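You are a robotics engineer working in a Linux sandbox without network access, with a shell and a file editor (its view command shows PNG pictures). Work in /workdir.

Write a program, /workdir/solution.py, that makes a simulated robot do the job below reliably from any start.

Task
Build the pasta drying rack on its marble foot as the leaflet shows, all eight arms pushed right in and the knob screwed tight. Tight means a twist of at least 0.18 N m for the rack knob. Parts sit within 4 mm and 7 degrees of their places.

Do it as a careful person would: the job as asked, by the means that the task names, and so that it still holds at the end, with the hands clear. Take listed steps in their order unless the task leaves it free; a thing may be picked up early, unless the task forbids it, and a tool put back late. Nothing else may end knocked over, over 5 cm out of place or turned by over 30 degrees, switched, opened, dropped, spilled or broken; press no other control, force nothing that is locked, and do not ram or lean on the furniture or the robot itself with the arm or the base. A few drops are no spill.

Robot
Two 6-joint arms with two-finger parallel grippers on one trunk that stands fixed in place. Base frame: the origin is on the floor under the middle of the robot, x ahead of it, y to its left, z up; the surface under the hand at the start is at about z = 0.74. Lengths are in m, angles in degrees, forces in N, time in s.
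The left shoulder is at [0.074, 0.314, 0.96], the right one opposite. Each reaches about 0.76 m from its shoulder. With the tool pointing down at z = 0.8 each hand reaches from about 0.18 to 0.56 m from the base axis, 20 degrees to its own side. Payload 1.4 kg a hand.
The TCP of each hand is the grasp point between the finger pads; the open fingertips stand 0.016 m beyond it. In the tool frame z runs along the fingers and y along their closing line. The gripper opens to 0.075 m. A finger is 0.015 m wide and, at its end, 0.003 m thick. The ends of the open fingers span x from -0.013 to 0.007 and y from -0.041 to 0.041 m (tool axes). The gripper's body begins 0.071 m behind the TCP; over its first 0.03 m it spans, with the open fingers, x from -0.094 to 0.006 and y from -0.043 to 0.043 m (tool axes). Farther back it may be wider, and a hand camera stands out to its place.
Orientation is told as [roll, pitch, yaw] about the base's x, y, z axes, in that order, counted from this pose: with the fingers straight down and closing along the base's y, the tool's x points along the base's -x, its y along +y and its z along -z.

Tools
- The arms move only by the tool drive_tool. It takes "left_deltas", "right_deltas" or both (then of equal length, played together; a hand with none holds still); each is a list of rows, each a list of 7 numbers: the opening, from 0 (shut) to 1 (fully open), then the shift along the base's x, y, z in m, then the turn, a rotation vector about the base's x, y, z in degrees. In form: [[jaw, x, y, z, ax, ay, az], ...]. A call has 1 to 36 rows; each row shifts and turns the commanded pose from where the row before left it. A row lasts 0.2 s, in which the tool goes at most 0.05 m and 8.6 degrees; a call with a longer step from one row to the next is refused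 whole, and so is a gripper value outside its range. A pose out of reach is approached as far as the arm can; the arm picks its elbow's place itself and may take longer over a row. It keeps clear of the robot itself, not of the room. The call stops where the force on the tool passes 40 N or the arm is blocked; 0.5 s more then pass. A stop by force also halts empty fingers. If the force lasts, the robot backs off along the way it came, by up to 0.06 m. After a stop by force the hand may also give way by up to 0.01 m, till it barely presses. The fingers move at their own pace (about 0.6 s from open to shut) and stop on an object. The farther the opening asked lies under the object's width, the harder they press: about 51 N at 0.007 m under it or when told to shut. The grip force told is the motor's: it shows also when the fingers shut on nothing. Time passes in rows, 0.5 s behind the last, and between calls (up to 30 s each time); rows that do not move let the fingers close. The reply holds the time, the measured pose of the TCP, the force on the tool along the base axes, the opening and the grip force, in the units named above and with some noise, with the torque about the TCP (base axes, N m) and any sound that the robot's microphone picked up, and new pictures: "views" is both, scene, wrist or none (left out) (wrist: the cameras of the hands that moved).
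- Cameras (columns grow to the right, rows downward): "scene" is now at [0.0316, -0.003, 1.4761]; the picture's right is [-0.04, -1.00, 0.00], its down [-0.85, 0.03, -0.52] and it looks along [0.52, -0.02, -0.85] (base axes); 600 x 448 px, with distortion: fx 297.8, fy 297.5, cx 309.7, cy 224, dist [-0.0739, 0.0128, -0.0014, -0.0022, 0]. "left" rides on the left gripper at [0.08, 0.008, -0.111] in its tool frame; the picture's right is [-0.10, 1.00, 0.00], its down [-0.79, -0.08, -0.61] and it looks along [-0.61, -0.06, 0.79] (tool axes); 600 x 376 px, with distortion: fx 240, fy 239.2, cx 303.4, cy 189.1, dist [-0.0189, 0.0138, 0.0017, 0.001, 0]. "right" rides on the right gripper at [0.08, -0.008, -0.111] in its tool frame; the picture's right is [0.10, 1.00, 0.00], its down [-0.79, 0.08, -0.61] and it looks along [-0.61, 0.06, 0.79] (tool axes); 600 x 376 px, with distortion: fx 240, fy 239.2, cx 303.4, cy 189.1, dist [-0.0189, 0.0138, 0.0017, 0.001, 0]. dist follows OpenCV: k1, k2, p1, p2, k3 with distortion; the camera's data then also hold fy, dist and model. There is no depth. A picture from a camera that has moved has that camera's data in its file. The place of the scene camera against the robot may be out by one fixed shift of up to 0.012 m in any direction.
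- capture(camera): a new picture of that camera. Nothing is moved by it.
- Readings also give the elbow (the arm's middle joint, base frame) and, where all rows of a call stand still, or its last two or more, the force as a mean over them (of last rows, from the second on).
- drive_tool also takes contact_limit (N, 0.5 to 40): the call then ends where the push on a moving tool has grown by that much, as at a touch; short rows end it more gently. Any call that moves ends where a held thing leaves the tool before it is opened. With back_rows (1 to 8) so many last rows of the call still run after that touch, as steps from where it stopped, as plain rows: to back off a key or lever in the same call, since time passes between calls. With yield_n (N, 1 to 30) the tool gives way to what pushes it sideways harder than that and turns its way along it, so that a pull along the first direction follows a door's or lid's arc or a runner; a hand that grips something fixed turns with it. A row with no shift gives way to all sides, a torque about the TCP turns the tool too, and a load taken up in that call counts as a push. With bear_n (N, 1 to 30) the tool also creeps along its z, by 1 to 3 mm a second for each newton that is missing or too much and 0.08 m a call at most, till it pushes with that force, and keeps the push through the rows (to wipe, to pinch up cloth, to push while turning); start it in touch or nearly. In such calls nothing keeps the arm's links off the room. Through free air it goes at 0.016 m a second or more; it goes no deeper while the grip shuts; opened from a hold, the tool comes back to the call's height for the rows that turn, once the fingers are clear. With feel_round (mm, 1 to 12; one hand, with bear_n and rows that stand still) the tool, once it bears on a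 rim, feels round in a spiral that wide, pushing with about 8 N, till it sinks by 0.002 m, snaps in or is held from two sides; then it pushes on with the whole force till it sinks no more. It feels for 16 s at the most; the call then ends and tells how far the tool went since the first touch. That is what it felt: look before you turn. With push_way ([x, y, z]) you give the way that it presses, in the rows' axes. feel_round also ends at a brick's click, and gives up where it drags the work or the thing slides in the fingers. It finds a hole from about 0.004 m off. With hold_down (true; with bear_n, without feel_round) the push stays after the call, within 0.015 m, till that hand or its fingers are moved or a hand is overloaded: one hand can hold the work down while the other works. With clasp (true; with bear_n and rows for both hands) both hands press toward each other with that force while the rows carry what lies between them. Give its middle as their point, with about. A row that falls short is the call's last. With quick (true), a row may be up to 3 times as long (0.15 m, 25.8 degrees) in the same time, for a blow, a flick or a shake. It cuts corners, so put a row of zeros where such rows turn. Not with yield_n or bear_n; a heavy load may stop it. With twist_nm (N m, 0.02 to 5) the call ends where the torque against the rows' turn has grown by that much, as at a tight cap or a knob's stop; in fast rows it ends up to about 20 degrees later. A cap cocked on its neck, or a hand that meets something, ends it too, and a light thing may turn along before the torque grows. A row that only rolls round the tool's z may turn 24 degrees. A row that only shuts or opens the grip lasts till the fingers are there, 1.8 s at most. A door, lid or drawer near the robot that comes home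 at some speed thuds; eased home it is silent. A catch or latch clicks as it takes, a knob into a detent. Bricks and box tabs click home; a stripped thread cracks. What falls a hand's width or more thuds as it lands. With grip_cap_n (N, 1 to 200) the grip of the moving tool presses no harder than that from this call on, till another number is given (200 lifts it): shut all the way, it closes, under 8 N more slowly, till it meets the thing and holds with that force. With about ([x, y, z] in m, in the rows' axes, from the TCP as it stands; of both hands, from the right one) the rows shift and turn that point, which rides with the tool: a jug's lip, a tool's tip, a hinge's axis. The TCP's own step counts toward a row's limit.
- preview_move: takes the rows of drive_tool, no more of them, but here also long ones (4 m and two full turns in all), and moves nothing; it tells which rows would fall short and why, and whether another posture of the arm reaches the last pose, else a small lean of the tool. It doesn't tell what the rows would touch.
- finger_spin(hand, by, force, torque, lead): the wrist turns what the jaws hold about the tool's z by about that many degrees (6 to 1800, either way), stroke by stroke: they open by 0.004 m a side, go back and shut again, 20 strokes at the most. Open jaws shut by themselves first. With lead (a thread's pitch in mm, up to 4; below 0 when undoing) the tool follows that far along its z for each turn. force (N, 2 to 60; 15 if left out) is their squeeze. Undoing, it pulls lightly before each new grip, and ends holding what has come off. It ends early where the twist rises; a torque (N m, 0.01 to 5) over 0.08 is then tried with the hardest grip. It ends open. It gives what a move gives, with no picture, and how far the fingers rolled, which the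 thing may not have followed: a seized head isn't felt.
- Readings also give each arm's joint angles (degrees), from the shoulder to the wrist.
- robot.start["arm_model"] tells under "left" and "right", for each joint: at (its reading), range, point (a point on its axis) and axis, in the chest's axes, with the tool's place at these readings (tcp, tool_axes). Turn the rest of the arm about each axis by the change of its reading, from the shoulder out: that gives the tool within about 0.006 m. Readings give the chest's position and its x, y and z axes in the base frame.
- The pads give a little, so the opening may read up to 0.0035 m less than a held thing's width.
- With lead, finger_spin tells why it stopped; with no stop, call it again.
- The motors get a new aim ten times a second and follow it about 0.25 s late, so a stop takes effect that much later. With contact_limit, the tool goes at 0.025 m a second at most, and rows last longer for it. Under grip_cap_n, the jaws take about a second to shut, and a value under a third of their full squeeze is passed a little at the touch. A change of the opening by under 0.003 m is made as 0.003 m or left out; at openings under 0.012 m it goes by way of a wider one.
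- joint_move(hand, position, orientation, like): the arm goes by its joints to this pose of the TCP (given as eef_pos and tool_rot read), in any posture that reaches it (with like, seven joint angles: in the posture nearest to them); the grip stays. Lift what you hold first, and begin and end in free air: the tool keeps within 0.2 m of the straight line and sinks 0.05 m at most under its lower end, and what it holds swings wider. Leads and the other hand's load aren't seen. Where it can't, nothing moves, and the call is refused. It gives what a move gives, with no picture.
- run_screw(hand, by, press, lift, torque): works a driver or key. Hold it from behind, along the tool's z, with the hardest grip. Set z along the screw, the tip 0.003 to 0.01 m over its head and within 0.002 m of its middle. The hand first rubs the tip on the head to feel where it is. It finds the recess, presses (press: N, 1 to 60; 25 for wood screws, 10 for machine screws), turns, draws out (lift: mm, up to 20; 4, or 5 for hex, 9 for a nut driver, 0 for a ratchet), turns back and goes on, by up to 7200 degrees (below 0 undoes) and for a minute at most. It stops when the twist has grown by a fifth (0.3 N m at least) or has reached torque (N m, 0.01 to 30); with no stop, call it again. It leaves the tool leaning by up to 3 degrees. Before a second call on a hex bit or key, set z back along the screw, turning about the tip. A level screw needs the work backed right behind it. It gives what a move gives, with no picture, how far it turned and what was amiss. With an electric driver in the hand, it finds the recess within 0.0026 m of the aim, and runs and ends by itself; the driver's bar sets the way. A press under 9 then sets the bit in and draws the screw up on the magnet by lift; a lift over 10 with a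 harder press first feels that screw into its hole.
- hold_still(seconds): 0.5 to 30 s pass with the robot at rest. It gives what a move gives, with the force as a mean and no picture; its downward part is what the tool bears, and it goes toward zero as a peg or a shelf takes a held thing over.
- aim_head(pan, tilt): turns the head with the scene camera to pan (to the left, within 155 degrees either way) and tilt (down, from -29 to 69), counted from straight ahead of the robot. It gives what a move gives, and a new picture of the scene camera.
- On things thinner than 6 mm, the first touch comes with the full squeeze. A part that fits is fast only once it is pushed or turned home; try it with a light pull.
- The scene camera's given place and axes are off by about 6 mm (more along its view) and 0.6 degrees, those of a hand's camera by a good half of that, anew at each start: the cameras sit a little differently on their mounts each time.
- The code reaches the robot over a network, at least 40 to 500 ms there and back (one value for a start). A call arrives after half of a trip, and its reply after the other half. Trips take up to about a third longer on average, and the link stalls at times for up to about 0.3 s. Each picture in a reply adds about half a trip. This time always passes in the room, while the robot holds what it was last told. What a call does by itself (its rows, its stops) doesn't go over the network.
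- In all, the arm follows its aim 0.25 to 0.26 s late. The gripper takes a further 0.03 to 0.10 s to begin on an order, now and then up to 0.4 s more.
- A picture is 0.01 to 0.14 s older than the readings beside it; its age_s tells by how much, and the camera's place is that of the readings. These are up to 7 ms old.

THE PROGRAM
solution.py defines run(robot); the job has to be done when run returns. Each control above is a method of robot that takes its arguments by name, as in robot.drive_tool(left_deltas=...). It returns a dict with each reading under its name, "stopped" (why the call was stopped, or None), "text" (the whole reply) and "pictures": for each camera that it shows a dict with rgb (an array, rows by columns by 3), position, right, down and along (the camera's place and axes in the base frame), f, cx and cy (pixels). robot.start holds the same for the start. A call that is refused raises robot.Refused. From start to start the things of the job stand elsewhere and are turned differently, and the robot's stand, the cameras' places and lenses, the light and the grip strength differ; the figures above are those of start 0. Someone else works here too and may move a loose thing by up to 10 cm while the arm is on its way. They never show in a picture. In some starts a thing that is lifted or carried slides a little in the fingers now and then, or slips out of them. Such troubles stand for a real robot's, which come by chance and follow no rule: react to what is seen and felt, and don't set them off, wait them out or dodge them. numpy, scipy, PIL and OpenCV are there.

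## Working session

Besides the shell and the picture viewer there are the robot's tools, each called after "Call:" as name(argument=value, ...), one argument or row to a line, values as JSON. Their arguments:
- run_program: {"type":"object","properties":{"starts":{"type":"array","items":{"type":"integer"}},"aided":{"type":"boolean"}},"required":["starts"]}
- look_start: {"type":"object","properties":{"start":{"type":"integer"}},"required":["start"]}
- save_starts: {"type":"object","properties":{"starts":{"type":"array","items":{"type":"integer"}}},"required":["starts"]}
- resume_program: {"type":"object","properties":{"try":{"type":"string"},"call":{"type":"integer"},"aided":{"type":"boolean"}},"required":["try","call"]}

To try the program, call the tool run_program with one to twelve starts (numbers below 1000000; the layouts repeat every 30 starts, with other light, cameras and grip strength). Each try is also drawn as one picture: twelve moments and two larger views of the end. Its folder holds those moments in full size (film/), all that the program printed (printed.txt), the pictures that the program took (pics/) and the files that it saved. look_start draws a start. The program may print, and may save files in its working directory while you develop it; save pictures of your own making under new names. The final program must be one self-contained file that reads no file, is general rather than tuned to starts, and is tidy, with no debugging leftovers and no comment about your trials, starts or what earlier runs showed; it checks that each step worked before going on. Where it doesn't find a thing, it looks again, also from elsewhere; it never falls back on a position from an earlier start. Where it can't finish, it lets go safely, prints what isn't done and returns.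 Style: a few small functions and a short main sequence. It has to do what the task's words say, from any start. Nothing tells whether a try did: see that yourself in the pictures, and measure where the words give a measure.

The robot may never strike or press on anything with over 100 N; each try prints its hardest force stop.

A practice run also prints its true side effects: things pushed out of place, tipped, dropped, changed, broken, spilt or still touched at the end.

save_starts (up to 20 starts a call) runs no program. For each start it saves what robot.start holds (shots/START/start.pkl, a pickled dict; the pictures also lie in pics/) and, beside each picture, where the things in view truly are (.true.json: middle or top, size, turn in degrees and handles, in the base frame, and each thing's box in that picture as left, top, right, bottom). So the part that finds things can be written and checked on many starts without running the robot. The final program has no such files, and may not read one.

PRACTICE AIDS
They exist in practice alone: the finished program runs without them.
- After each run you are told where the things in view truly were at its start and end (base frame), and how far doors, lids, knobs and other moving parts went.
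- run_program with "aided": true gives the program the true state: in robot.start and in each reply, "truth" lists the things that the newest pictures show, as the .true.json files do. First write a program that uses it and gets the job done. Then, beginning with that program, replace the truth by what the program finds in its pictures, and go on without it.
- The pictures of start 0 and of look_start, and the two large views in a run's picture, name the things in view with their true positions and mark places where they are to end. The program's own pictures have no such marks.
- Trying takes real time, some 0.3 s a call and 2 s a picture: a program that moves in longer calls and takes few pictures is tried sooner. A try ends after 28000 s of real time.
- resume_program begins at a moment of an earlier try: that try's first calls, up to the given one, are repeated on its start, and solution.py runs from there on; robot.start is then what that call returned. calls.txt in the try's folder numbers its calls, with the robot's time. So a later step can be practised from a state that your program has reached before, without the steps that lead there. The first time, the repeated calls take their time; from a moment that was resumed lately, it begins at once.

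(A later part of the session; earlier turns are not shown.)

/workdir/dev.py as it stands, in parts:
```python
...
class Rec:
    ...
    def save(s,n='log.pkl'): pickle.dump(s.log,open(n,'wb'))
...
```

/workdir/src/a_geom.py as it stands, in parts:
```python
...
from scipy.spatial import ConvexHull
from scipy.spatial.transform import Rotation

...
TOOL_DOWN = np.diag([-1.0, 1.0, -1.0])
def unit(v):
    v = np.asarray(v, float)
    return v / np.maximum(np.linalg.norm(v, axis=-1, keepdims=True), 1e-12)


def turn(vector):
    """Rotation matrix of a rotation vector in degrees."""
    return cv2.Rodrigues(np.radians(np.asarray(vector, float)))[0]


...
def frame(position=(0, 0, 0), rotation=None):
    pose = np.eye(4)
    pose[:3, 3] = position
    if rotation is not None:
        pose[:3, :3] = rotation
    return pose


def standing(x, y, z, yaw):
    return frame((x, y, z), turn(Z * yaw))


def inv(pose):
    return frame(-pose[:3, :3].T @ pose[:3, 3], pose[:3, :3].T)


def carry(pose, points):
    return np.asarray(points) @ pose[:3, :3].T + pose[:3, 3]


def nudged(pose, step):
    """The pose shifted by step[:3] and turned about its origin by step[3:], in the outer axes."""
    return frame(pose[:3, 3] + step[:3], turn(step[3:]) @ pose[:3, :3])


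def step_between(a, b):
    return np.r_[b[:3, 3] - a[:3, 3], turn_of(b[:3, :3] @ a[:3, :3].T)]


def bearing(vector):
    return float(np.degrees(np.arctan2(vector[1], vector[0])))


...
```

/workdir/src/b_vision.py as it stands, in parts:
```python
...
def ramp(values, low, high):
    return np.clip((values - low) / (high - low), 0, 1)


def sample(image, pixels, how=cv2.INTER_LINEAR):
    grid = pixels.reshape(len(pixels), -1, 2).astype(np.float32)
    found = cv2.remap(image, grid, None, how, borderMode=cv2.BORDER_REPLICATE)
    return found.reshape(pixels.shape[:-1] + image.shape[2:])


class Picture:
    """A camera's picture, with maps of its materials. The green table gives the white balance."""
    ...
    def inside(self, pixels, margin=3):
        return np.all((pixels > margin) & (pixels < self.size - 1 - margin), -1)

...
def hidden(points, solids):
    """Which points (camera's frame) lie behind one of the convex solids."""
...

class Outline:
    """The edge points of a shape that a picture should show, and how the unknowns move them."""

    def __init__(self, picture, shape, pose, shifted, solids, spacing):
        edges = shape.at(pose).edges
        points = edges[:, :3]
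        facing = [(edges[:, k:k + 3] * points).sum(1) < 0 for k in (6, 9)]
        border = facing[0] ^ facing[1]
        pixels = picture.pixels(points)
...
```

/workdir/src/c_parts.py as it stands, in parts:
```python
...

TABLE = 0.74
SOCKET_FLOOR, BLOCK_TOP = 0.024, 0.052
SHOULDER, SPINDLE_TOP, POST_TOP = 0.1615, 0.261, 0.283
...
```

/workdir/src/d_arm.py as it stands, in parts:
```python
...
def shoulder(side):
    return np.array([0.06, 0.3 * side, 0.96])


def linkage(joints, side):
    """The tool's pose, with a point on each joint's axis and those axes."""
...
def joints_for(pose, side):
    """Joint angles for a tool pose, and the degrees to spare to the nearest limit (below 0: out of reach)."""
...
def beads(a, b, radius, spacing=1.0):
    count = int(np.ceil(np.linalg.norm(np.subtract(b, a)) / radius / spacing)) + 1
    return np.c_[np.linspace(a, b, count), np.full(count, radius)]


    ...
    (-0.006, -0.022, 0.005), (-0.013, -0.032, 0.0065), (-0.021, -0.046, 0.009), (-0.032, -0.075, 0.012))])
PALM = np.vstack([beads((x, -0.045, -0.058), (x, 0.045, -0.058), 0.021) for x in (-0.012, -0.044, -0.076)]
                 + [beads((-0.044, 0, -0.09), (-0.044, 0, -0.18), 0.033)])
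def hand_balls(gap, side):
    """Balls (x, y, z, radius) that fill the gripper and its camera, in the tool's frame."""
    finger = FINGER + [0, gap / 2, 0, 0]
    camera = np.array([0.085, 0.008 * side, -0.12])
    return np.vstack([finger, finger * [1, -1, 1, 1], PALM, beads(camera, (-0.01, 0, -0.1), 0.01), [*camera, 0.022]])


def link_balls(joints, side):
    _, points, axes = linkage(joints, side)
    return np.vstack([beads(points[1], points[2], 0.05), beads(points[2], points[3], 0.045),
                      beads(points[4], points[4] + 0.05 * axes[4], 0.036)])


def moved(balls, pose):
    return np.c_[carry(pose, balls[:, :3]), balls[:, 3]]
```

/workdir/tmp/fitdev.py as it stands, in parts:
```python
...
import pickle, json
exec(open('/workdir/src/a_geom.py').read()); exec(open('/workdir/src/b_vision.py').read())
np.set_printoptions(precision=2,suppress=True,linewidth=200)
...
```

View /workdir/tmp/a.png

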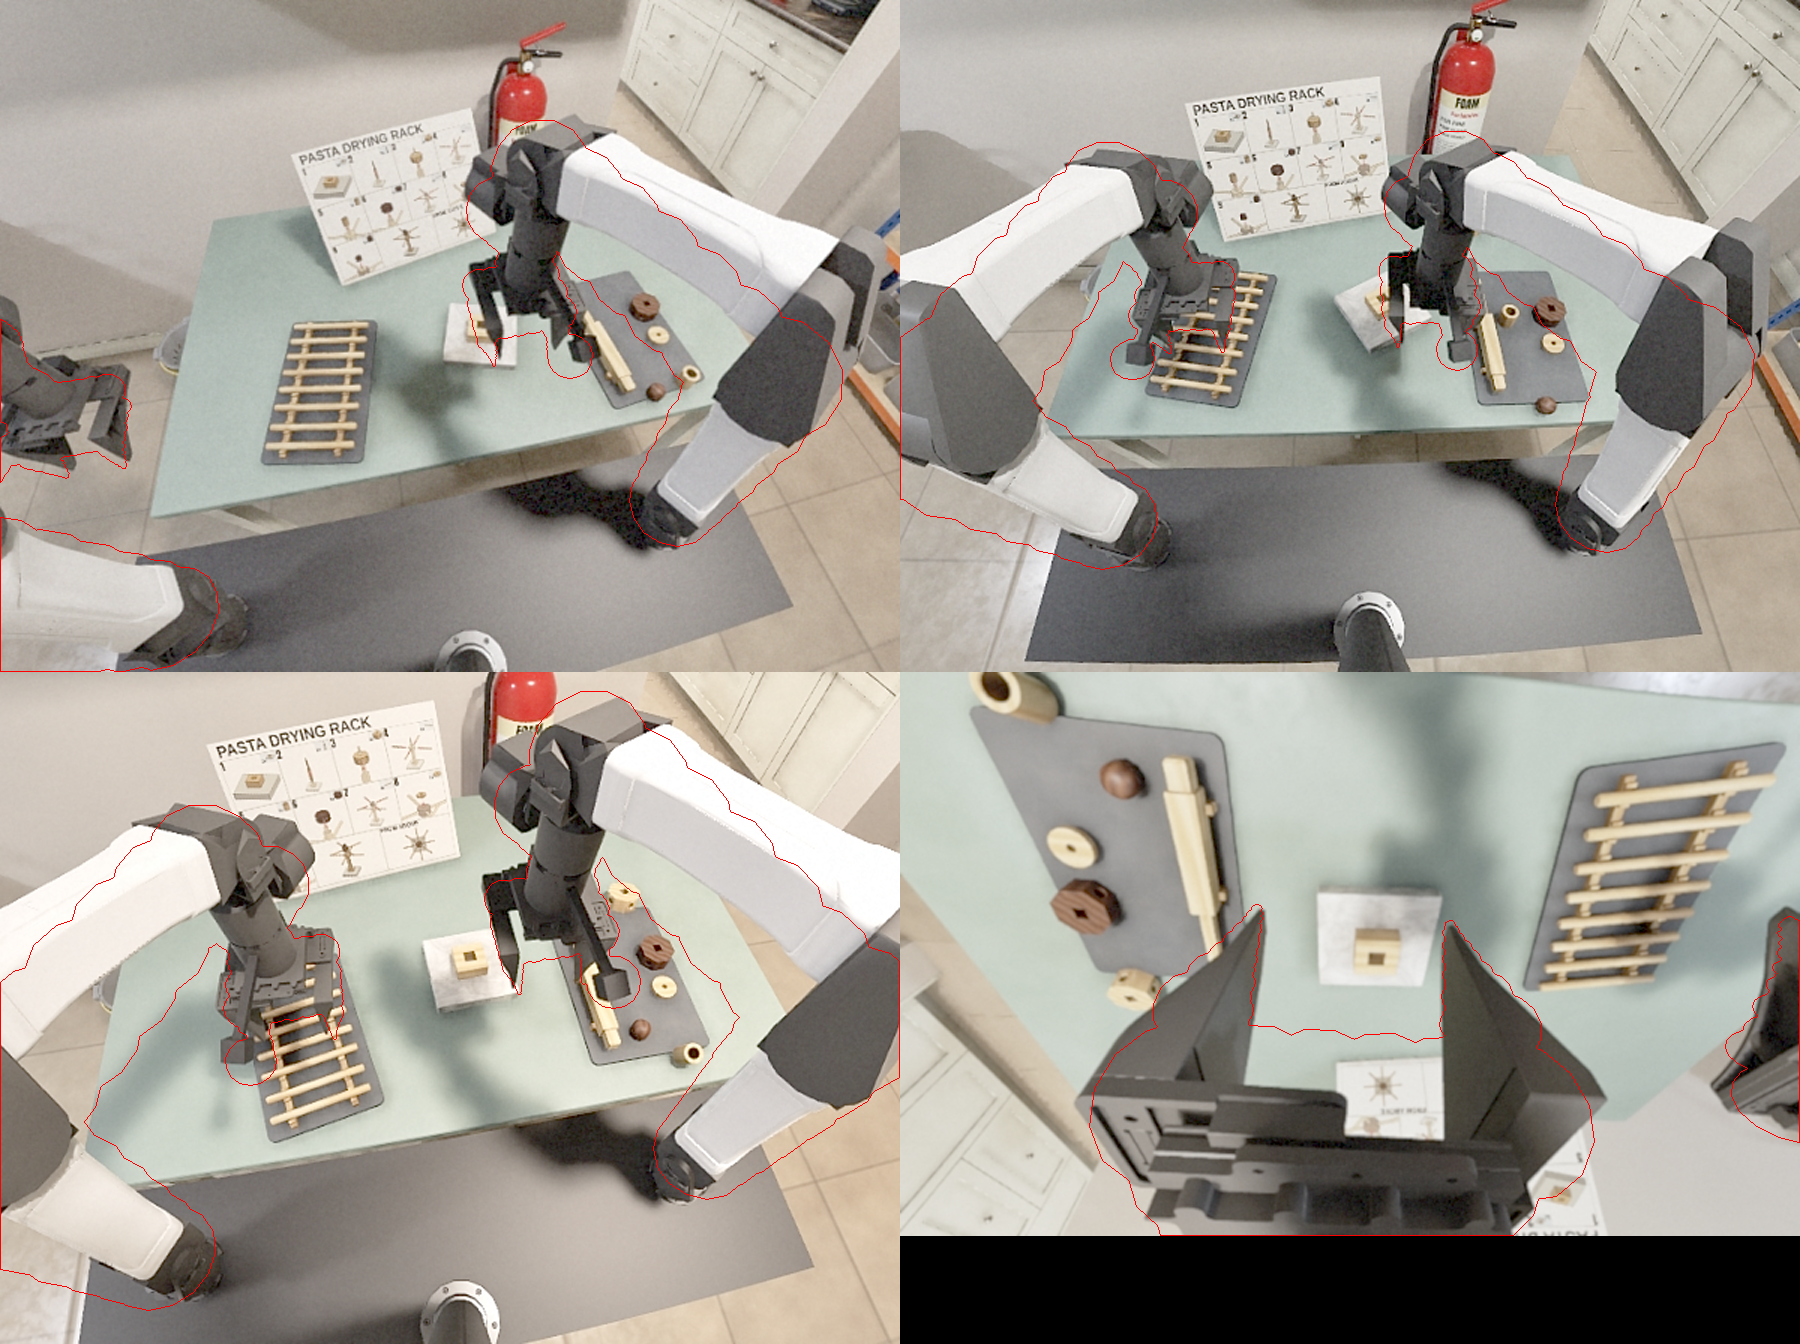

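```bash
cd /workdir; python3 - <<'E'
s=open('src/d_arm.py').read()
s=s.replace("beads((x, -0.045, -0.058), (x, 0.045, -0.058), 0.021)","beads((x, -0.048, -0.064), (x, 0.048, -0.064), 0.021)")
s=s.replace("""    return np.vstack([beads(points[1], points[2], 0.05), beads(points[2], points[3], 0.045),
                      beads(points[4], points[4] + 0.05 * axes[4], 0.036)])""",
"""    knuckle = points[2] + turn(axes[2] * 14) @ (points[3] - points[2]) * -0.0 + 0.06 * unit(
        turn(axes[2] * -76) @ (points[3] - points[2]))
    return np.vstack([beads(points[1], points[2], 0.045), beads(knuckle, points[3], 0.043),
                      beads(points[4], points[4] + 0.045 * axes[4], 0.034)])""")
s=s.replace("""    knuckle = points[2] + turn(axes[2] * 14) @ (points[3] - points[2]) * -0.0 + 0.06 * unit(
        turn(axes[2] * -76) @ (points[3] - points[2]))
""","""    knuckle = points[2] + 0.06 * unit(turn(axes[2] * -76) @ (points[3] - points[2]))
""")
open('src/d_arm.py','w').write(s)
s=open('src/b_vision.py').read()
s=s[:s.index('class Outline:')]
s+='''def masked(points, balls):
    """Which points (camera's frame) lie in or behind one of the balls."""
    depth = np.linalg.norm(points, axis=1, keepdims=True)
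    along = points / depth @ balls[:, :3].T
    nearest = np.clip(along, 0, depth)
    return ((balls[:, :3] ** 2).sum(1) - 2 * nearest * along + nearest ** 2 < balls[:, 3] ** 2).any(1)


class View:
    """A picture, with the solids and balls (camera's frame) that may hide a thing in it."""

    def __init__(self, picture, solids=(), balls=np.zeros((0, 4))):
        self.picture, self.solids, self.balls = picture, list(solids), balls


class Outline:
    """The edge points of a shape that a view should show, and how steps along root's columns move them."""

    def __init__(self, view, shape, pose, root, spacing=2.5):
        picture, shape = view.picture, shape.at(pose)
        points = shape.edges[:, :3]
        facing = [(shape.edges[:, k:k + 3] * points).sum(1) < 0 for k in (6, 9)]
        border = facing[0] ^ facing[1]
        pixels = picture.pixels(points)
        seen = np.where(shape.edges[:, 12] > 0, border, facing[0] | facing[1]) & (points[:, 2] > 0.02)
        index = np.flatnonzero(seen & picture.inside(pixels))
        along = picture.pixels(points[index] + 1e-4 * shape.edges[index, 3:6]) - pixels[index]
        cells = np.c_[pixels[index] // spacing, np.arctan2(along[:, 1], along[:, 0]) % np.pi // 0.8, border[index]]
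        kept = np.unique(cells @ [1e6, 1e2, 10, 1], return_index=True)[1]
        kept = kept[~masked(points[index[kept]], view.balls)]
        kept = kept[~hidden(points[index[kept]], shape.solids + view.solids)]
        edges, points = shape.edges[index[kept]], points[index[kept]]
        self.picture, self.pixels, self.border = picture, pixels[index[kept]], border[index[kept]]
        self.material = edges[:, 13].astype(int)
        outward = picture.pixels(points + 1e-4 * (edges[:, 6:9] + edges[:, 9:12])) - self.pixels
        self.normals = unit(along[kept])[:, ::-1] * [1, -1]
        self.normals *= np.where((outward * self.normals).sum(1) < 0, -1, 1)[:, None]
        moves = root[:3].T[:, None] + np.cross(np.radians(root[3:]).T[:, None], points - pose[:3, 3])
        self.motion = np.moveaxis(picture.pixels(points + 0.01 * moves) - self.pixels, 0, 2) / 0.01
        self.rates = np.einsum("ij,ijk->ik", self.normals, self.motion)

    def __len__(self):
        return len(self.pixels)

    def match(self, steps, scale):
        """How well the outline, moved by each of the steps, lies on the picture's edges."""
        score = np.zeros(len(steps))
        for material in np.unique(self.material):
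            own = self.material == material
            nx, ny = self.normals[own].T
            pixels = self.pixels[own] + np.moveaxis(self.motion[own] @ steps.T, 2, 0)
            slope, tensor = (sample(image, pixels) for image in self.picture.slope(material, scale))
            contrast = -(slope[..., 0] * nx + slope[..., 1] * ny) * self.border[own]
            edge = tensor[..., 0] * (nx * nx - 0.3) + 2 * tensor[..., 1] * nx * ny + tensor[..., 2] * (ny * ny - 0.3)
            score += (contrast + 0.6 * edge).sum(1)
        return score / len(self)

    def offsets(self, reach):
        """For each point: how far off the most fitting edge lies, how sure that is, and its drop in brightness."""
        picture, run = self.picture, np.arange(-reach - 2, reach + 2.1, 0.5)
        line = self.pixels[:, None] + run[:, None] * self.normals[:, None]
        side = (self.normals[:, ::-1] * [1, -1])[:, None]
        profile = sum(sample(picture.detail, line + k * side, cv2.INTER_CUBIC) for k in (-1, 0, 1)) / 3
        strength = np.linalg.norm(profile[:, 5:-3] - profile[:, 3:-5], axis=2)
        merit = strength / (strength + 0.1) * np.exp(-0.7 * (run[4:-4] / reach) ** 2)
        for material in np.intersect1d(self.material, list(picture.materials)):
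            own = (self.material == material) & self.border
            if own.any():
                share = sample(picture.materials[material], line[own])
                merit[own] *= (0.25 + 0.75 * share[:, :-8]) * (1 - 0.35 * share[:, 8:])
        peak = (strength[:, 1:-1] >= strength[:, :-2]) & (strength[:, 1:-1] > strength[:, 2:])
        best = (merit[:, 1:-1] * peak).argmax(1)
        rows = np.arange(len(best))
        a, b, c = (strength[rows, best + k] for k in range(3))
        offset = run[5:-5][best] + 0.25 * np.clip((a - c) / np.minimum(a - 2 * b + c, -1e-6), -1, 1)
        inner, outer = profile[rows, best + 1, 0] ** 2, profile[rows, best + 9, 0] ** 2
        return offset, ramp(b, 0.015, 0.09) * peak[rows, best], (inner - outer) / (inner + outer)


class Fit:
    """Lays a shape onto a view, from an expected pose (camera's frame) that may be off by root @ x, x of unit spread.

    Gives x, its covariance, the pose, and the share of the outline that lies on edges."""

    GLARE = 0.84  # pixels by which the bright side of an edge spreads

    def __init__(self, view, shape, pose, root):
        self.outline = lambda spacing: Outline(view, shape, nudged(pose, root @ self.x), root, spacing)
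        self.x, self.covariance = np.zeros(root.shape[1]), np.eye(root.shape[1])
        self.quality, self.count = 0.0, 0
        self.search()
        for reach in (4, 3, 2, 2):
            self.settle(reach)
        self.pose = nudged(pose, root @ self.x)

    def search(self):
        """Coarse alignment: narrow a cloud of guesses down to where the outline lies on edges."""
        random, cloud = np.random.default_rng(0), np.eye(len(self.x))
        for _ in range(14):
            outline = self.outline(4)
            play = np.sqrt(((outline.rates @ cloud) ** 2).sum() / max(len(outline), 1))
            if play < 0.8:
                return
            scale = min((1, 1.5, 2.5, 4, 6, 9), key=lambda s: abs(s - 0.4 * play))
            steps = random.standard_normal((700, len(self.x))) @ cloud.T
            score = outline.match(steps, scale) - 0.004 * ((self.x + steps) ** 2).sum(1)
            best = steps[np.argsort(-score)[:45]]
            self.x = self.x + best.mean(0)
            cloud = np.linalg.cholesky(np.cov(best.T) + 0.08 * cloud @ cloud.T + 1e-9 * np.eye(len(self.x)))

    def settle(self, reach):
        """Robust least squares, with some allowance for glare, a swollen outline and a shifted picture."""
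        outline, size = self.outline(2.5), len(self.x)
        self.quality, self.count = 0.0, len(outline)
        if self.count < 6:
            return
        offset, sure, drop = outline.offsets(reach)
        offset -= self.GLARE * drop
        rates = np.c_[outline.rates, 0.25 * drop, 0.2 * outline.border, 0.2 * outline.normals]
        before, step = np.r_[self.x, np.zeros(4)], np.zeros(size + 4)
        for _ in range(6):
            weight = sure / (1 + ((offset - rates @ step) / (0.25 * reach)) ** 2) ** 2 / (0.5 + self.count / 150)
            covariance = np.linalg.inv((rates.T * weight) @ rates + np.eye(size + 4))
            step = covariance @ (rates.T @ (weight * offset) - before)
        self.x, self.covariance = self.x + step[:size], covariance[:size, :size]
        self.quality = (sure * (np.abs(offset - rates @ step) < 0.8)).sum() / max(self.count, 20)
'''
open('src/b_vision.py','w').write(s)
E
cat > src/e_belief.py <<'E'
# ---------------------------------------------------------------- what is known about arms, cameras and parts


def spreads(shift, tilt):
    """Six spreads from those of a shift (mm) and a turn (degrees), each one number or three."""
    return np.r_[np.ones(3) * shift / 1000, np.ones(3) * tilt]


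class Belief:
    """All the small unknown errors, with their joint covariance: a Kalman filter."""

    def __init__(self):
        self.mean, self.covariance = np.zeros(0), np.zeros((0, 0))

    def add(self, spread):
        slots = np.arange(len(spread)) + len(self.mean)
        self.mean, self.covariance = np.pad(self.mean, (0, len(slots))), np.pad(self.covariance, (0, len(slots)))
        self.blur(slots, spread)
        return slots

    def blur(self, slots, spread, keep=1.0):
        """Keeps only that share of what is known about the slots, and adds doubt."""
        self.mean[slots] *= keep
        self.covariance[slots] *= keep
        self.covariance[:, slots] *= keep
        self.covariance[slots, slots] += np.square(spread)

    def doubt(self, pose_of, slots):
        """The root of a pose's covariance, and how the errors follow a step along its columns."""
        pose, rates = pose_of(), np.zeros((6, len(self.mean)))
        for slot in slots:
            self.mean[slot] += 1e-5
            rates[:, slot] = step_between(pose, pose_of()) / 1e-5
            self.mean[slot] -= 1e-5
        root = np.linalg.cholesky(rates @ self.covariance @ rates.T + np.diag(spreads(0.15, 0.1) ** 2))
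        return root, np.linalg.solve(root, rates @ self.covariance).T

    def learn(self, gain, fit):
        self.mean += gain @ fit.x
        self.covariance -= gain @ (np.eye(6) - fit.covariance) @ gain.T


class Body:
    """Something that rests on or is held by another body (or the room), at a pose known only roughly."""

    def __init__(self, belief, name, shape=None):
        self.belief, self.name, self.shape = belief, name, shape
        self.own = belief.add(np.zeros(6))
        self.holder = self.pivot = self.rest = None

    def place(self, holder, pose, spread, about=None):
        """The spread is in the holder's axes, about the body's origin or the given point of the holder."""
        local = pose if holder is None else inv(holder.pose) @ pose
        self.holder, self.pivot = holder, frame(local[:3, 3] if about is None else about)
        self.rest = inv(self.pivot) @ local
        self.belief.blur(self.own, spread, keep=0)

    def loosen(self, spread):
        self.belief.blur(self.own, spread)

    @property
    def pose(self):
        local = nudged(self.pivot, self.belief.mean[self.own]) @ self.rest
        return local if self.holder is None else self.holder.pose @ local

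    @property
    def position(self):
        return self.pose[:3, 3]

    @property
    def slots(self):
        return set(self.own) | (set() if self.holder is None else self.holder.slots)

    def rides_on(self, other):
        return self is other or (isinstance(self.holder, Body) and self.holder.rides_on(other)) or self.holder is other


class Arm:
    """An arm as read and as it truly stands: its joints are offset and sag, and some play is left over."""

    PLAY = spreads(1.3, 0.3)

    def __init__(self, belief, name, start):
        self.belief, self.name, self.side = belief, name, 1 if name == "left" else -1
        self.flaws = belief.add(np.r_[np.full(6, 1.5), 0.3, 0.4, 1.0, 1.0, spreads(3, 0.3)])
        self.play = belief.add(self.PLAY)
        self.slots = set(self.flaws) | set(self.play)
        self.read = None
        self.take_readings(start)
        self.mount = inv(self.read) @ Picture(start["pictures"][name]).pose
        self.camera = Body(belief, name)
        self.camera.place(self, self.pose @ self.mount, spreads(2.5, 0.3))

    def take_readings(self, reply):
        self.gap, self.squeeze = reply[self.name + "_finger_gap"], reply[self.name + "_finger_force"]
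        self.force = np.array(reply.get(self.name + "_mean force", reply[self.name + "_contact_force"]))
        rotation = Rotation.from_euler("xyz", reply[self.name + "_tool_rot"], degrees=True).as_matrix()
        self.now_at(frame(reply[self.name + "_eef_pos"], rotation @ TOOL_DOWN))

    def now_at(self, read):
        if self.read is not None:
            step = step_between(self.read, read)
            keep = np.exp(-np.linalg.norm(step[:3]) / 0.25 - np.linalg.norm(step[3:]) / 70)
            self.belief.blur(self.play, self.PLAY * np.sqrt(1 - keep ** 2), keep)
        self.read, self.effects = read, self.flaw_effects(read)

    def flaw_effects(self, read):
        """How each flaw shifts and turns the tool at this reading."""
        _, points, axes = linkage(joints_for(read, self.side)[0], self.side)
        joints = np.vstack([np.cross(np.radians(axes), read[:3, 3] - points).T, axes.T])
        weights = np.array([1.2, 1.0, 0.4, 0.4, 1.0])[:, None] * -9.8 * Z
        centres = np.array([points[1:3].mean(0), points[2:4].mean(0), *points[3:5], carry(read, (-0.044, 0, -0.1))])
        loads = [axes[j] @ np.cross(centres[k:] - points[j], weights[k:]).sum(0)
                 for j, k in ((1, 0), (2, 1), (3, 3), (4, 4))]
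        stand = np.eye(6)
        stand[:3, 3:] = np.cross(np.radians(np.eye(3)), read[:3, 3] - points[0]).T
        return np.c_[joints, joints[:, 1:5] * loads, stand]

    def error(self, effects):
        return effects @ self.belief.mean[self.flaws] + self.belief.mean[self.play]

    @property
    def pose(self):
        return nudged(self.read, self.error(self.effects))

    def reading_for(self, pose):
        read = pose
        for _ in range(3):
            read = nudged(pose, -self.error(self.flaw_effects(read)))
        return read

    def balls(self, pose=None, gap=None):
        pose = self.pose if pose is None else pose
        hand = moved(hand_balls(self.gap if gap is None else gap, self.side), pose)
        return np.vstack([hand, link_balls(joints_for(pose, self.side)[0], self.side)])
E
cat >> tmp/base.py <<'E'
def draw_outline(im,view,shape,pose,sc):
    o=Outline(view,shape,pose,np.eye(6)*1e-3)
    if not len(o): return o.pixels
    off,sure,drop=o.offsets(2)
    for p,d,s in zip(o.pixels,off-0.84*drop,sure):
        cv2.circle(im,tuple(np.round(((p+0.5)*sc-0.5)*16).astype(int)),int(5*sc+4),(255,0,0) if abs(d)<0.8 and s>0.3 else (0,0,255),-1,cv2.LINE_AA,4)
    return o.pixels
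def true_pose(t):
    T=standing(*t['centre'],t['yaw'])
    if t['name']=='rack post': T=T@frame((0,0,0),turn(X*-90))@frame(-Z*0.1415)
    if t['name']=='marble foot': T=T@frame(-Z*0.026)
    return T
E
cat > tmp/reach.py <<'E'
exec(open('/workdir/tmp/base.py').read())
def tool(p,head,pitch,roll=0): return frame(p,turn(Z*head)@turn(Y*-pitch)@TOOL_DOWN@turn(Z*roll))
def rng(f,vals):
    ok=[v for v in vals if f(v)>4]
    return (ok[0],ok[-1]) if ok else None
for rack in((0.42,0.05),(0.42,-0.06),(0.42,-0.17),(0.38,-0.06)):
    b=bearing(np.r_[rack,0]-shoulder(-1)); print('rack',rack,'bearing from right %.0f'%b)
    for z in(0.79,0.87,0.94,1.015,1.05,1.075):
        print('  z',z,[(th,rng(lambda h:joints_for(tool((*rack,z),b+h,th),-1)[1],range(-170,171,5))) for th in(10,20,30,40,50,60,75,90)])
E
python3 tmp/reach.py
```

```text
rack (0.42, 0.05) bearing from right 44
  z 0.79 [(10, (-115, 115)), (20, (-110, 110)), (30, (-95, 95)), (40, (-90, 90)), (50, (-85, 85)), (60, (-85, 85)), (75, (-75, 75)), (90, (-60, 60))]
  z 0.87 [(10, (-100, 100)), (20, (-85, 85)), (30, (-85, 85)), (40, (-85, 85)), (50, (-80, 80)), (60, (-80, 80)), (75, (-75, 75)), (90, (-60, 60))]
  z 0.94 [(10, None), (20, (-45, 45)), (30, (-65, 65)), (40, (-70, 70)), (50, (-75, 75)), (60, (-75, 75)), (75, (-70, 70)), (90, (-60, 60))]
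  z 1.015 [(10, None), (20, None), (30, (-35, 35)), (40, (-55, 55)), (50, (-65, 65)), (60, (-65, 65)), (75, (-70, 70)), (90, (-60, 60))]
  z 1.05 [(10, None), (20, None), (30, None), (40, (-45, 45)), (50, (-55, 55)), (60, (-65, 65)), (75, (-70, 70)), (90, (-60, 60))]
  z 1.075 [(10, None), (20, None), (30, None), (40, (-30, 30)), (50, (-50, 50)), (60, (-60, 60)), (75, (-65, 65)), (90, (-60, 60))]
rack (0.42, -0.06) bearing from right 34
  z 0.79 [(10, (-115, 115)), (20, (-110, 110)), (30, (-105, 105)), (40, (-95, 95)), (50, (-90, 90)), (60, (-85, 85)), (75, (-75, 75)), (90, None)]
  z 0.87 [(10, (-115, 115)), (20, (-110, 110)), (30, (-105, 105)), (40, (-95, 95)), (50, (-90, 90)), (60, (-85, 85)), (75, (-75, 75)), (90, (-60, 60))]
  z 0.94 [(10, (-115, 115)), (20, (-95, 95)), (30, (-90, 90)), (40, (-85, 85)), (50, (-80, 80)), (60, (-80, 80)), (75, (-75, 75)), (90, (-60, 60))]
  z 1.015 [(10, None), (20, (-55, 55)), (30, (-65, 65)), (40, (-70, 70)), (50, (-70, 70)), (60, (-70, 70)), (75, (-70, 70)), (90, (-60, 60))]
  z 1.05 [(10, None), (20, (-15, 15)), (30, (-55, 55)), (40, (-60, 60)), (50, (-65, 65)), (60, (-70, 70)), (75, (-70, 70)), (90, (-60, 60))]
  z 1.075 [(10, None), (20, None), (30, (-40, 40)), (40, (-55, 55)), (50, (-60, 60)), (60, (-65, 65)), (75, (-65, 65)), (90, (-60, 60))]
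rack (0.42, -0.17) bearing from right 20
  z 0.79 [(10, (-115, 115)), (20, (-110, 110)), (30, (-100, 100)), (40, (-95, 95)), (50, (-90, 90)), (60, (-80, 80)), (75, (-70, 70)), (90, None)]
  z 0.87 [(10, (-115, 115)), (20, (-110, 110)), (30, (-100, 100)), (40, (-95, 95)), (50, (-90, 90)), (60, (-80, 80)), (75, (-70, 70)), (90, None)]
  z 0.94 [(10, (-115, 115)), (20, (-110, 110)), (30, (-100, 100)), (40, (-90, 90)), (50, (-85, 85)), (60, (-80, 80)), (75, (-70, 70)), (90, (-55, 55))]
  z 1.015 [(10, (-45, 45)), (20, (-70, 70)), (30, (-75, 75)), (40, (-75, 75)), (50, (-75, 75)), (60, (-70, 70)), (75, (-70, 70)), (90, (-55, 55))]
  z 1.05 [(10, None), (20, (-45, 45)), (30, (-60, 60)), (40, (-65, 65)), (50, (-70, 70)), (60, (-70, 70)), (75, (-65, 65)), (90, (-55, 55))]
  z 1.075 [(10, None), (20, (-20, 20)), (30, (-50, 50)), (40, (-60, 60)), (50, (-65, 65)), (60, (-65, 65)), (75, (-65, 65)), (90, (-55, 55))]
rack (0.38, -0.06) bearing from right 37
  z 0.79 [(10, (-115, 115)), (20, (-110, 110)), (30, (-105, 105)), (40, (-95, 95)), (50, (-90, 90)), (60, (-85, 85)), (75, (-70, 70)), (90, None)]
  z 0.87 [(10, (-115, 115)), (20, (-110, 110)), (30, (-105, 105)), (40, (-95, 95)), (50, (-90, 90)), (60, (-85, 85)), (75, (-70, 70)), (90, None)]
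  z 0.94 [(10, (-115, 115)), (20, (-105, 105)), (30, (-95, 95)), (40, (-90, 90)), (50, (-85, 85)), (60, (-80, 80)), (75, (-70, 70)), (90, (-55, 55))]
  z 1.015 [(10, (-10, 10)), (20, (-65, 65)), (30, (-70, 70)), (40, (-75, 75)), (50, (-75, 75)), (60, (-70, 70)), (75, (-70, 70)), (90, (-55, 55))]
  z 1.05 [(10, None), (20, (-40, 40)), (30, (-60, 60)), (40, (-65, 65)), (50, (-70, 70)), (60, (-70, 70)), (75, (-65, 65)), (90, (-55, 55))]
  z 1.075 [(10, None), (20, None), (30, (-50, 50)), (40, (-60, 60)), (50, (-65, 65)), (60, (-65, 65)), (75, (-65, 65)), (90, (-55, 55))]
```

```bash
cd /workdir; cat > src/g_cell.py <<'E'
# ---------------------------------------------------------------- the robot at its table


class Trouble(Exception):
    """A step did not work out."""


def tool_at(position, head, pitch, roll=0.0):
    """A tool pose: fingers tilted by pitch from straight down toward the heading, then rolled about themselves."""
    return frame(position, turn(Z * head) @ turn(Y * -pitch) @ TOOL_DOWN @ turn(Z * roll))


def shifted(pose, shift):
    return frame(pose[:3, 3] + shift, pose[:3, :3])


def swung(pose, centre, angle):
    """The pose turned about the upright through a point."""
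    return frame(centre, turn(Z * angle)) @ frame(-np.asarray(centre)) @ pose


class Cell:
    """The robot's arms and cameras, and the parts found so far."""

    def __init__(self, robot):
        self.robot, self.belief = robot, Belief()
        self.left, self.right = self.arms = [Arm(self.belief, name, robot.start) for name in ("left", "right")]
        self.head = Body(self.belief, "scene")
        self.parts, self.greys = [], {}
        for name, data in robot.start["pictures"].items():
            self.greys[name] = Picture(data).grey

    def other(self, arm):
        return self.left if arm is self.right else self.right

    def call(self, control, **arguments):
        try:
            reply = getattr(self.robot, control)(**arguments)
        except self.robot.Refused as refusal:
            raise Trouble(f"{control} was refused: {refusal}") from None
        for arm in self.arms:
            if arm.name + "_eef_pos" in reply:
                arm.take_readings(reply)
        return reply

    # ------------------------------------------------------------ seeing

    def picture(self, camera):
        picture = Picture(self.call("capture", camera=camera.name)["pictures"][camera.name], self.greys[camera.name])
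        self.greys[camera.name] = picture.grey
        if camera.holder is not None:
            camera.holder.now_at(picture.pose @ inv(camera.holder.mount))
        return picture

    def view(self, camera, picture, without=None):
        back = inv(camera.pose)
        solids = [planes @ inv(back @ part.pose) for part in self.parts if part is not without
                  for planes in part.shape.solids]
        return View(picture, solids, moved(np.vstack([arm.balls() for arm in self.arms]), back) + [0, 0, 0, 0.001])

    def measure(self, camera, picture, part):
        """Learns from a part's outline. True if it is there, False if it is not, None if it is out of sight."""
        def relative():
            return inv(camera.pose) @ part.pose
        root, gain = self.belief.doubt(relative, part.slots ^ camera.slots)
        fit = Fit(self.view(camera, picture, part), part.shape, relative(), root)
        self.fit = fit
        if fit.count < 14:
            return None
        if fit.quality < 0.42 or np.linalg.norm(fit.x) > 6:
            return False
        self.belief.learn(gain, fit)
        return True

    def look(self, camera, *parts):
        picture = self.picture(camera)
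        return [self.measure(camera, picture, part) for part in parts]

    # ------------------------------------------------------------ room to move

    def clearance_test(self, arm, ignore=(), gap=None, load=None):
        """A function telling how near the arm, with what it holds, comes to anything at a tool pose."""
        held = [part for part in self.parts if part.rides_on(arm)]
        load = [(part.shape, inv(arm.pose) @ part.pose) for part in held] if load is None else load
        points = np.vstack([np.zeros((0, 3))] + [carry(pose, shape.edges[::7, :3]) for shape, pose in load])
        solids = [planes @ inv(part.pose) for part in self.parts if part not in held and part not in ignore
                  for planes in part.shape.solids] + [np.array([[0, 0, 1, -BOARD_TOP]])]
        starts, planes = np.cumsum([0] + [len(s) for s in solids[:-1]]), np.vstack(solids)
        others = self.other(arm).balls()

        def clearance(pose):
            balls = np.vstack([arm.balls(pose, gap), np.c_[carry(pose, points), np.zeros(len(points))]])
            apart = np.maximum.reduceat(balls[:, :3] @ planes[:, :3].T + planes[:, 3], starts, 1).min(1)
            apart = np.minimum(apart, (cdist(balls[:, :3], others[:, :3]) - others[:, 3]).min(1) - 0.01)
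            return (apart - balls[:, 3]).min()
        return clearance

    def route(self, arm, goal):
        """Tool poses to the goal along straight stretches of joint travel that keep clear of everything."""
        clearance = self.clearance_test(arm)
        first, last = (joints_for(pose, arm.side)[0] for pose in (arm.pose, goal))
        ends = [(pose[:3, 3], clearance(pose) - 0.003) for pose in (arm.pose, goal)]

        def stretch(a, b):
            poses = []
            for joints in np.linspace(a, b, int(np.abs((b - a) * [1.5, 1.5, 1.5, 1, 1, 0.7]).max() / 4) + 2)[1:]:
                poses.append(linkage(joints, arm.side)[0])
                needed = min(0.025, *(room + 0.2 * np.linalg.norm(poses[-1][:3, 3] - end) for end, room in ends))
                if clearance(poses[-1]) < needed or poses[-1][0, 3] > max(0.72, *(end[0] + 0.01 for end, _ in ends)):
                    return None
            return poses

        random = np.random.default_rng(0)
        for attempt in range(400):
            stops = np.linspace(first, last, 2 + min(attempt, 1 + attempt // 60, 2))
            stops[1:-1] += random.normal(0, min(8 + attempt, 35), stops[1:-1].shape) + [0, -10, -5, 5, 0, 0]
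            stops[1:-1] = np.clip(stops[1:-1], JOINT_RANGE[:, 0] + 8, JOINT_RANGE[:, 1] - 8)
            poses = []
            for a, b in zip(stops, stops[1:]):
                part = stretch(a, b)
                if part is None:
                    break
                poses += part
            else:
                return poses
        raise Trouble(f"no free way for the {arm.name} arm")

    # ------------------------------------------------------------ moving

    def rows(self, arm, poses, pace):
        rows, read = [], arm.read
        for pose in poses:
            step = step_between(read, read := arm.reading_for(pose))
            count = max(1, int(np.ceil(max(np.linalg.norm(step[:3]), np.linalg.norm(step[3:]) / 180) / pace)))
            rows += [[arm.jaw, *(step / count).tolist()]] * count
        return rows

    def drive(self, arm, poses, pace=0.04, **options):
        """Takes the tool through the poses, by at most pace (m) a row. Gives the reason if it was stopped."""
        rows = self.rows(arm, poses, pace) + [[arm.jaw, 0, 0, 0, 0, 0, 0]] * 2
        for first in range(0, len(rows), 36):
            stopped = self.call("drive_tool", **{arm.name + "_deltas": rows[first:first + 36]}, **options)["stopped"]
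            if stopped:
                return stopped
        return None

    def travel(self, arm, goal):
        stopped = self.drive(arm, self.route(arm, goal))
        if stopped:
            raise Trouble(f"the {arm.name} arm was stopped: {stopped}")

    def set_jaw(self, arm, gap, **options):
        arm.jaw = gap / FULL_GAP
        self.call("drive_tool", **{arm.name + "_deltas": [[arm.jaw, 0, 0, 0, 0, 0, 0]]}, **options)

    def park(self, arm):
        self.travel(arm, tool_at((0.19, 0.56 * arm.side, 0.99), 50 * arm.side, 15))
E
python3 - <<'E'
import re
s=open('/workdir/src/a_geom.py').read()
s=s.replace("from scipy.spatial.transform","from scipy.spatial.distance import cdist\nfrom scipy.spatial.transform")
open('/workdir/src/a_geom.py','w').write(s)
s=open('/workdir/src/c_parts.py').read()
s=s.replace("TABLE = 0.74\n","TABLE, BOARD_TOP = 0.74, 0.748\n")
open('/workdir/src/c_parts.py','w').write(s)
s=open('/workdir/src/e_belief.py').read()
s=s.replace("        self.read = None\n","        self.read, self.jaw = None, 1.0\n")
open('/workdir/src/e_belief.py','w').write(s)
E
cat > build.py <<'E'
"""build.py [experiment.py]: joins src/*.py (and a practice harness) into solution.py"""
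import glob,sys
s='\n\n'.join(open(f).read() for f in sorted(glob.glob('/workdir/src/[a-z]_*.py')))
for f in sys.argv[1:]: s+='\n\n'+open(f).read()
open('/workdir/solution.py','w').write(s); compile(s,'s','exec')
E
mkdir -p exp; cat > exp/e1.py <<'E'
import sys,time; sys.path.insert(0,'/workdir')
from dev import Rec
def run(robot):
    r=Rec(robot); t=time.time()
    try:
        c=Cell(r)
        for a in c.arms: c.park(a)
        o=c.call('aim_head',pan=-5,tilt=56)
        print(t,time.time(),o['time'],o['pictures']['scene']['f'],o['pictures']['scene']['position'])
    finally: r.save()
E
python3 build.py exp/e1.py
```

```text
(no output)
```

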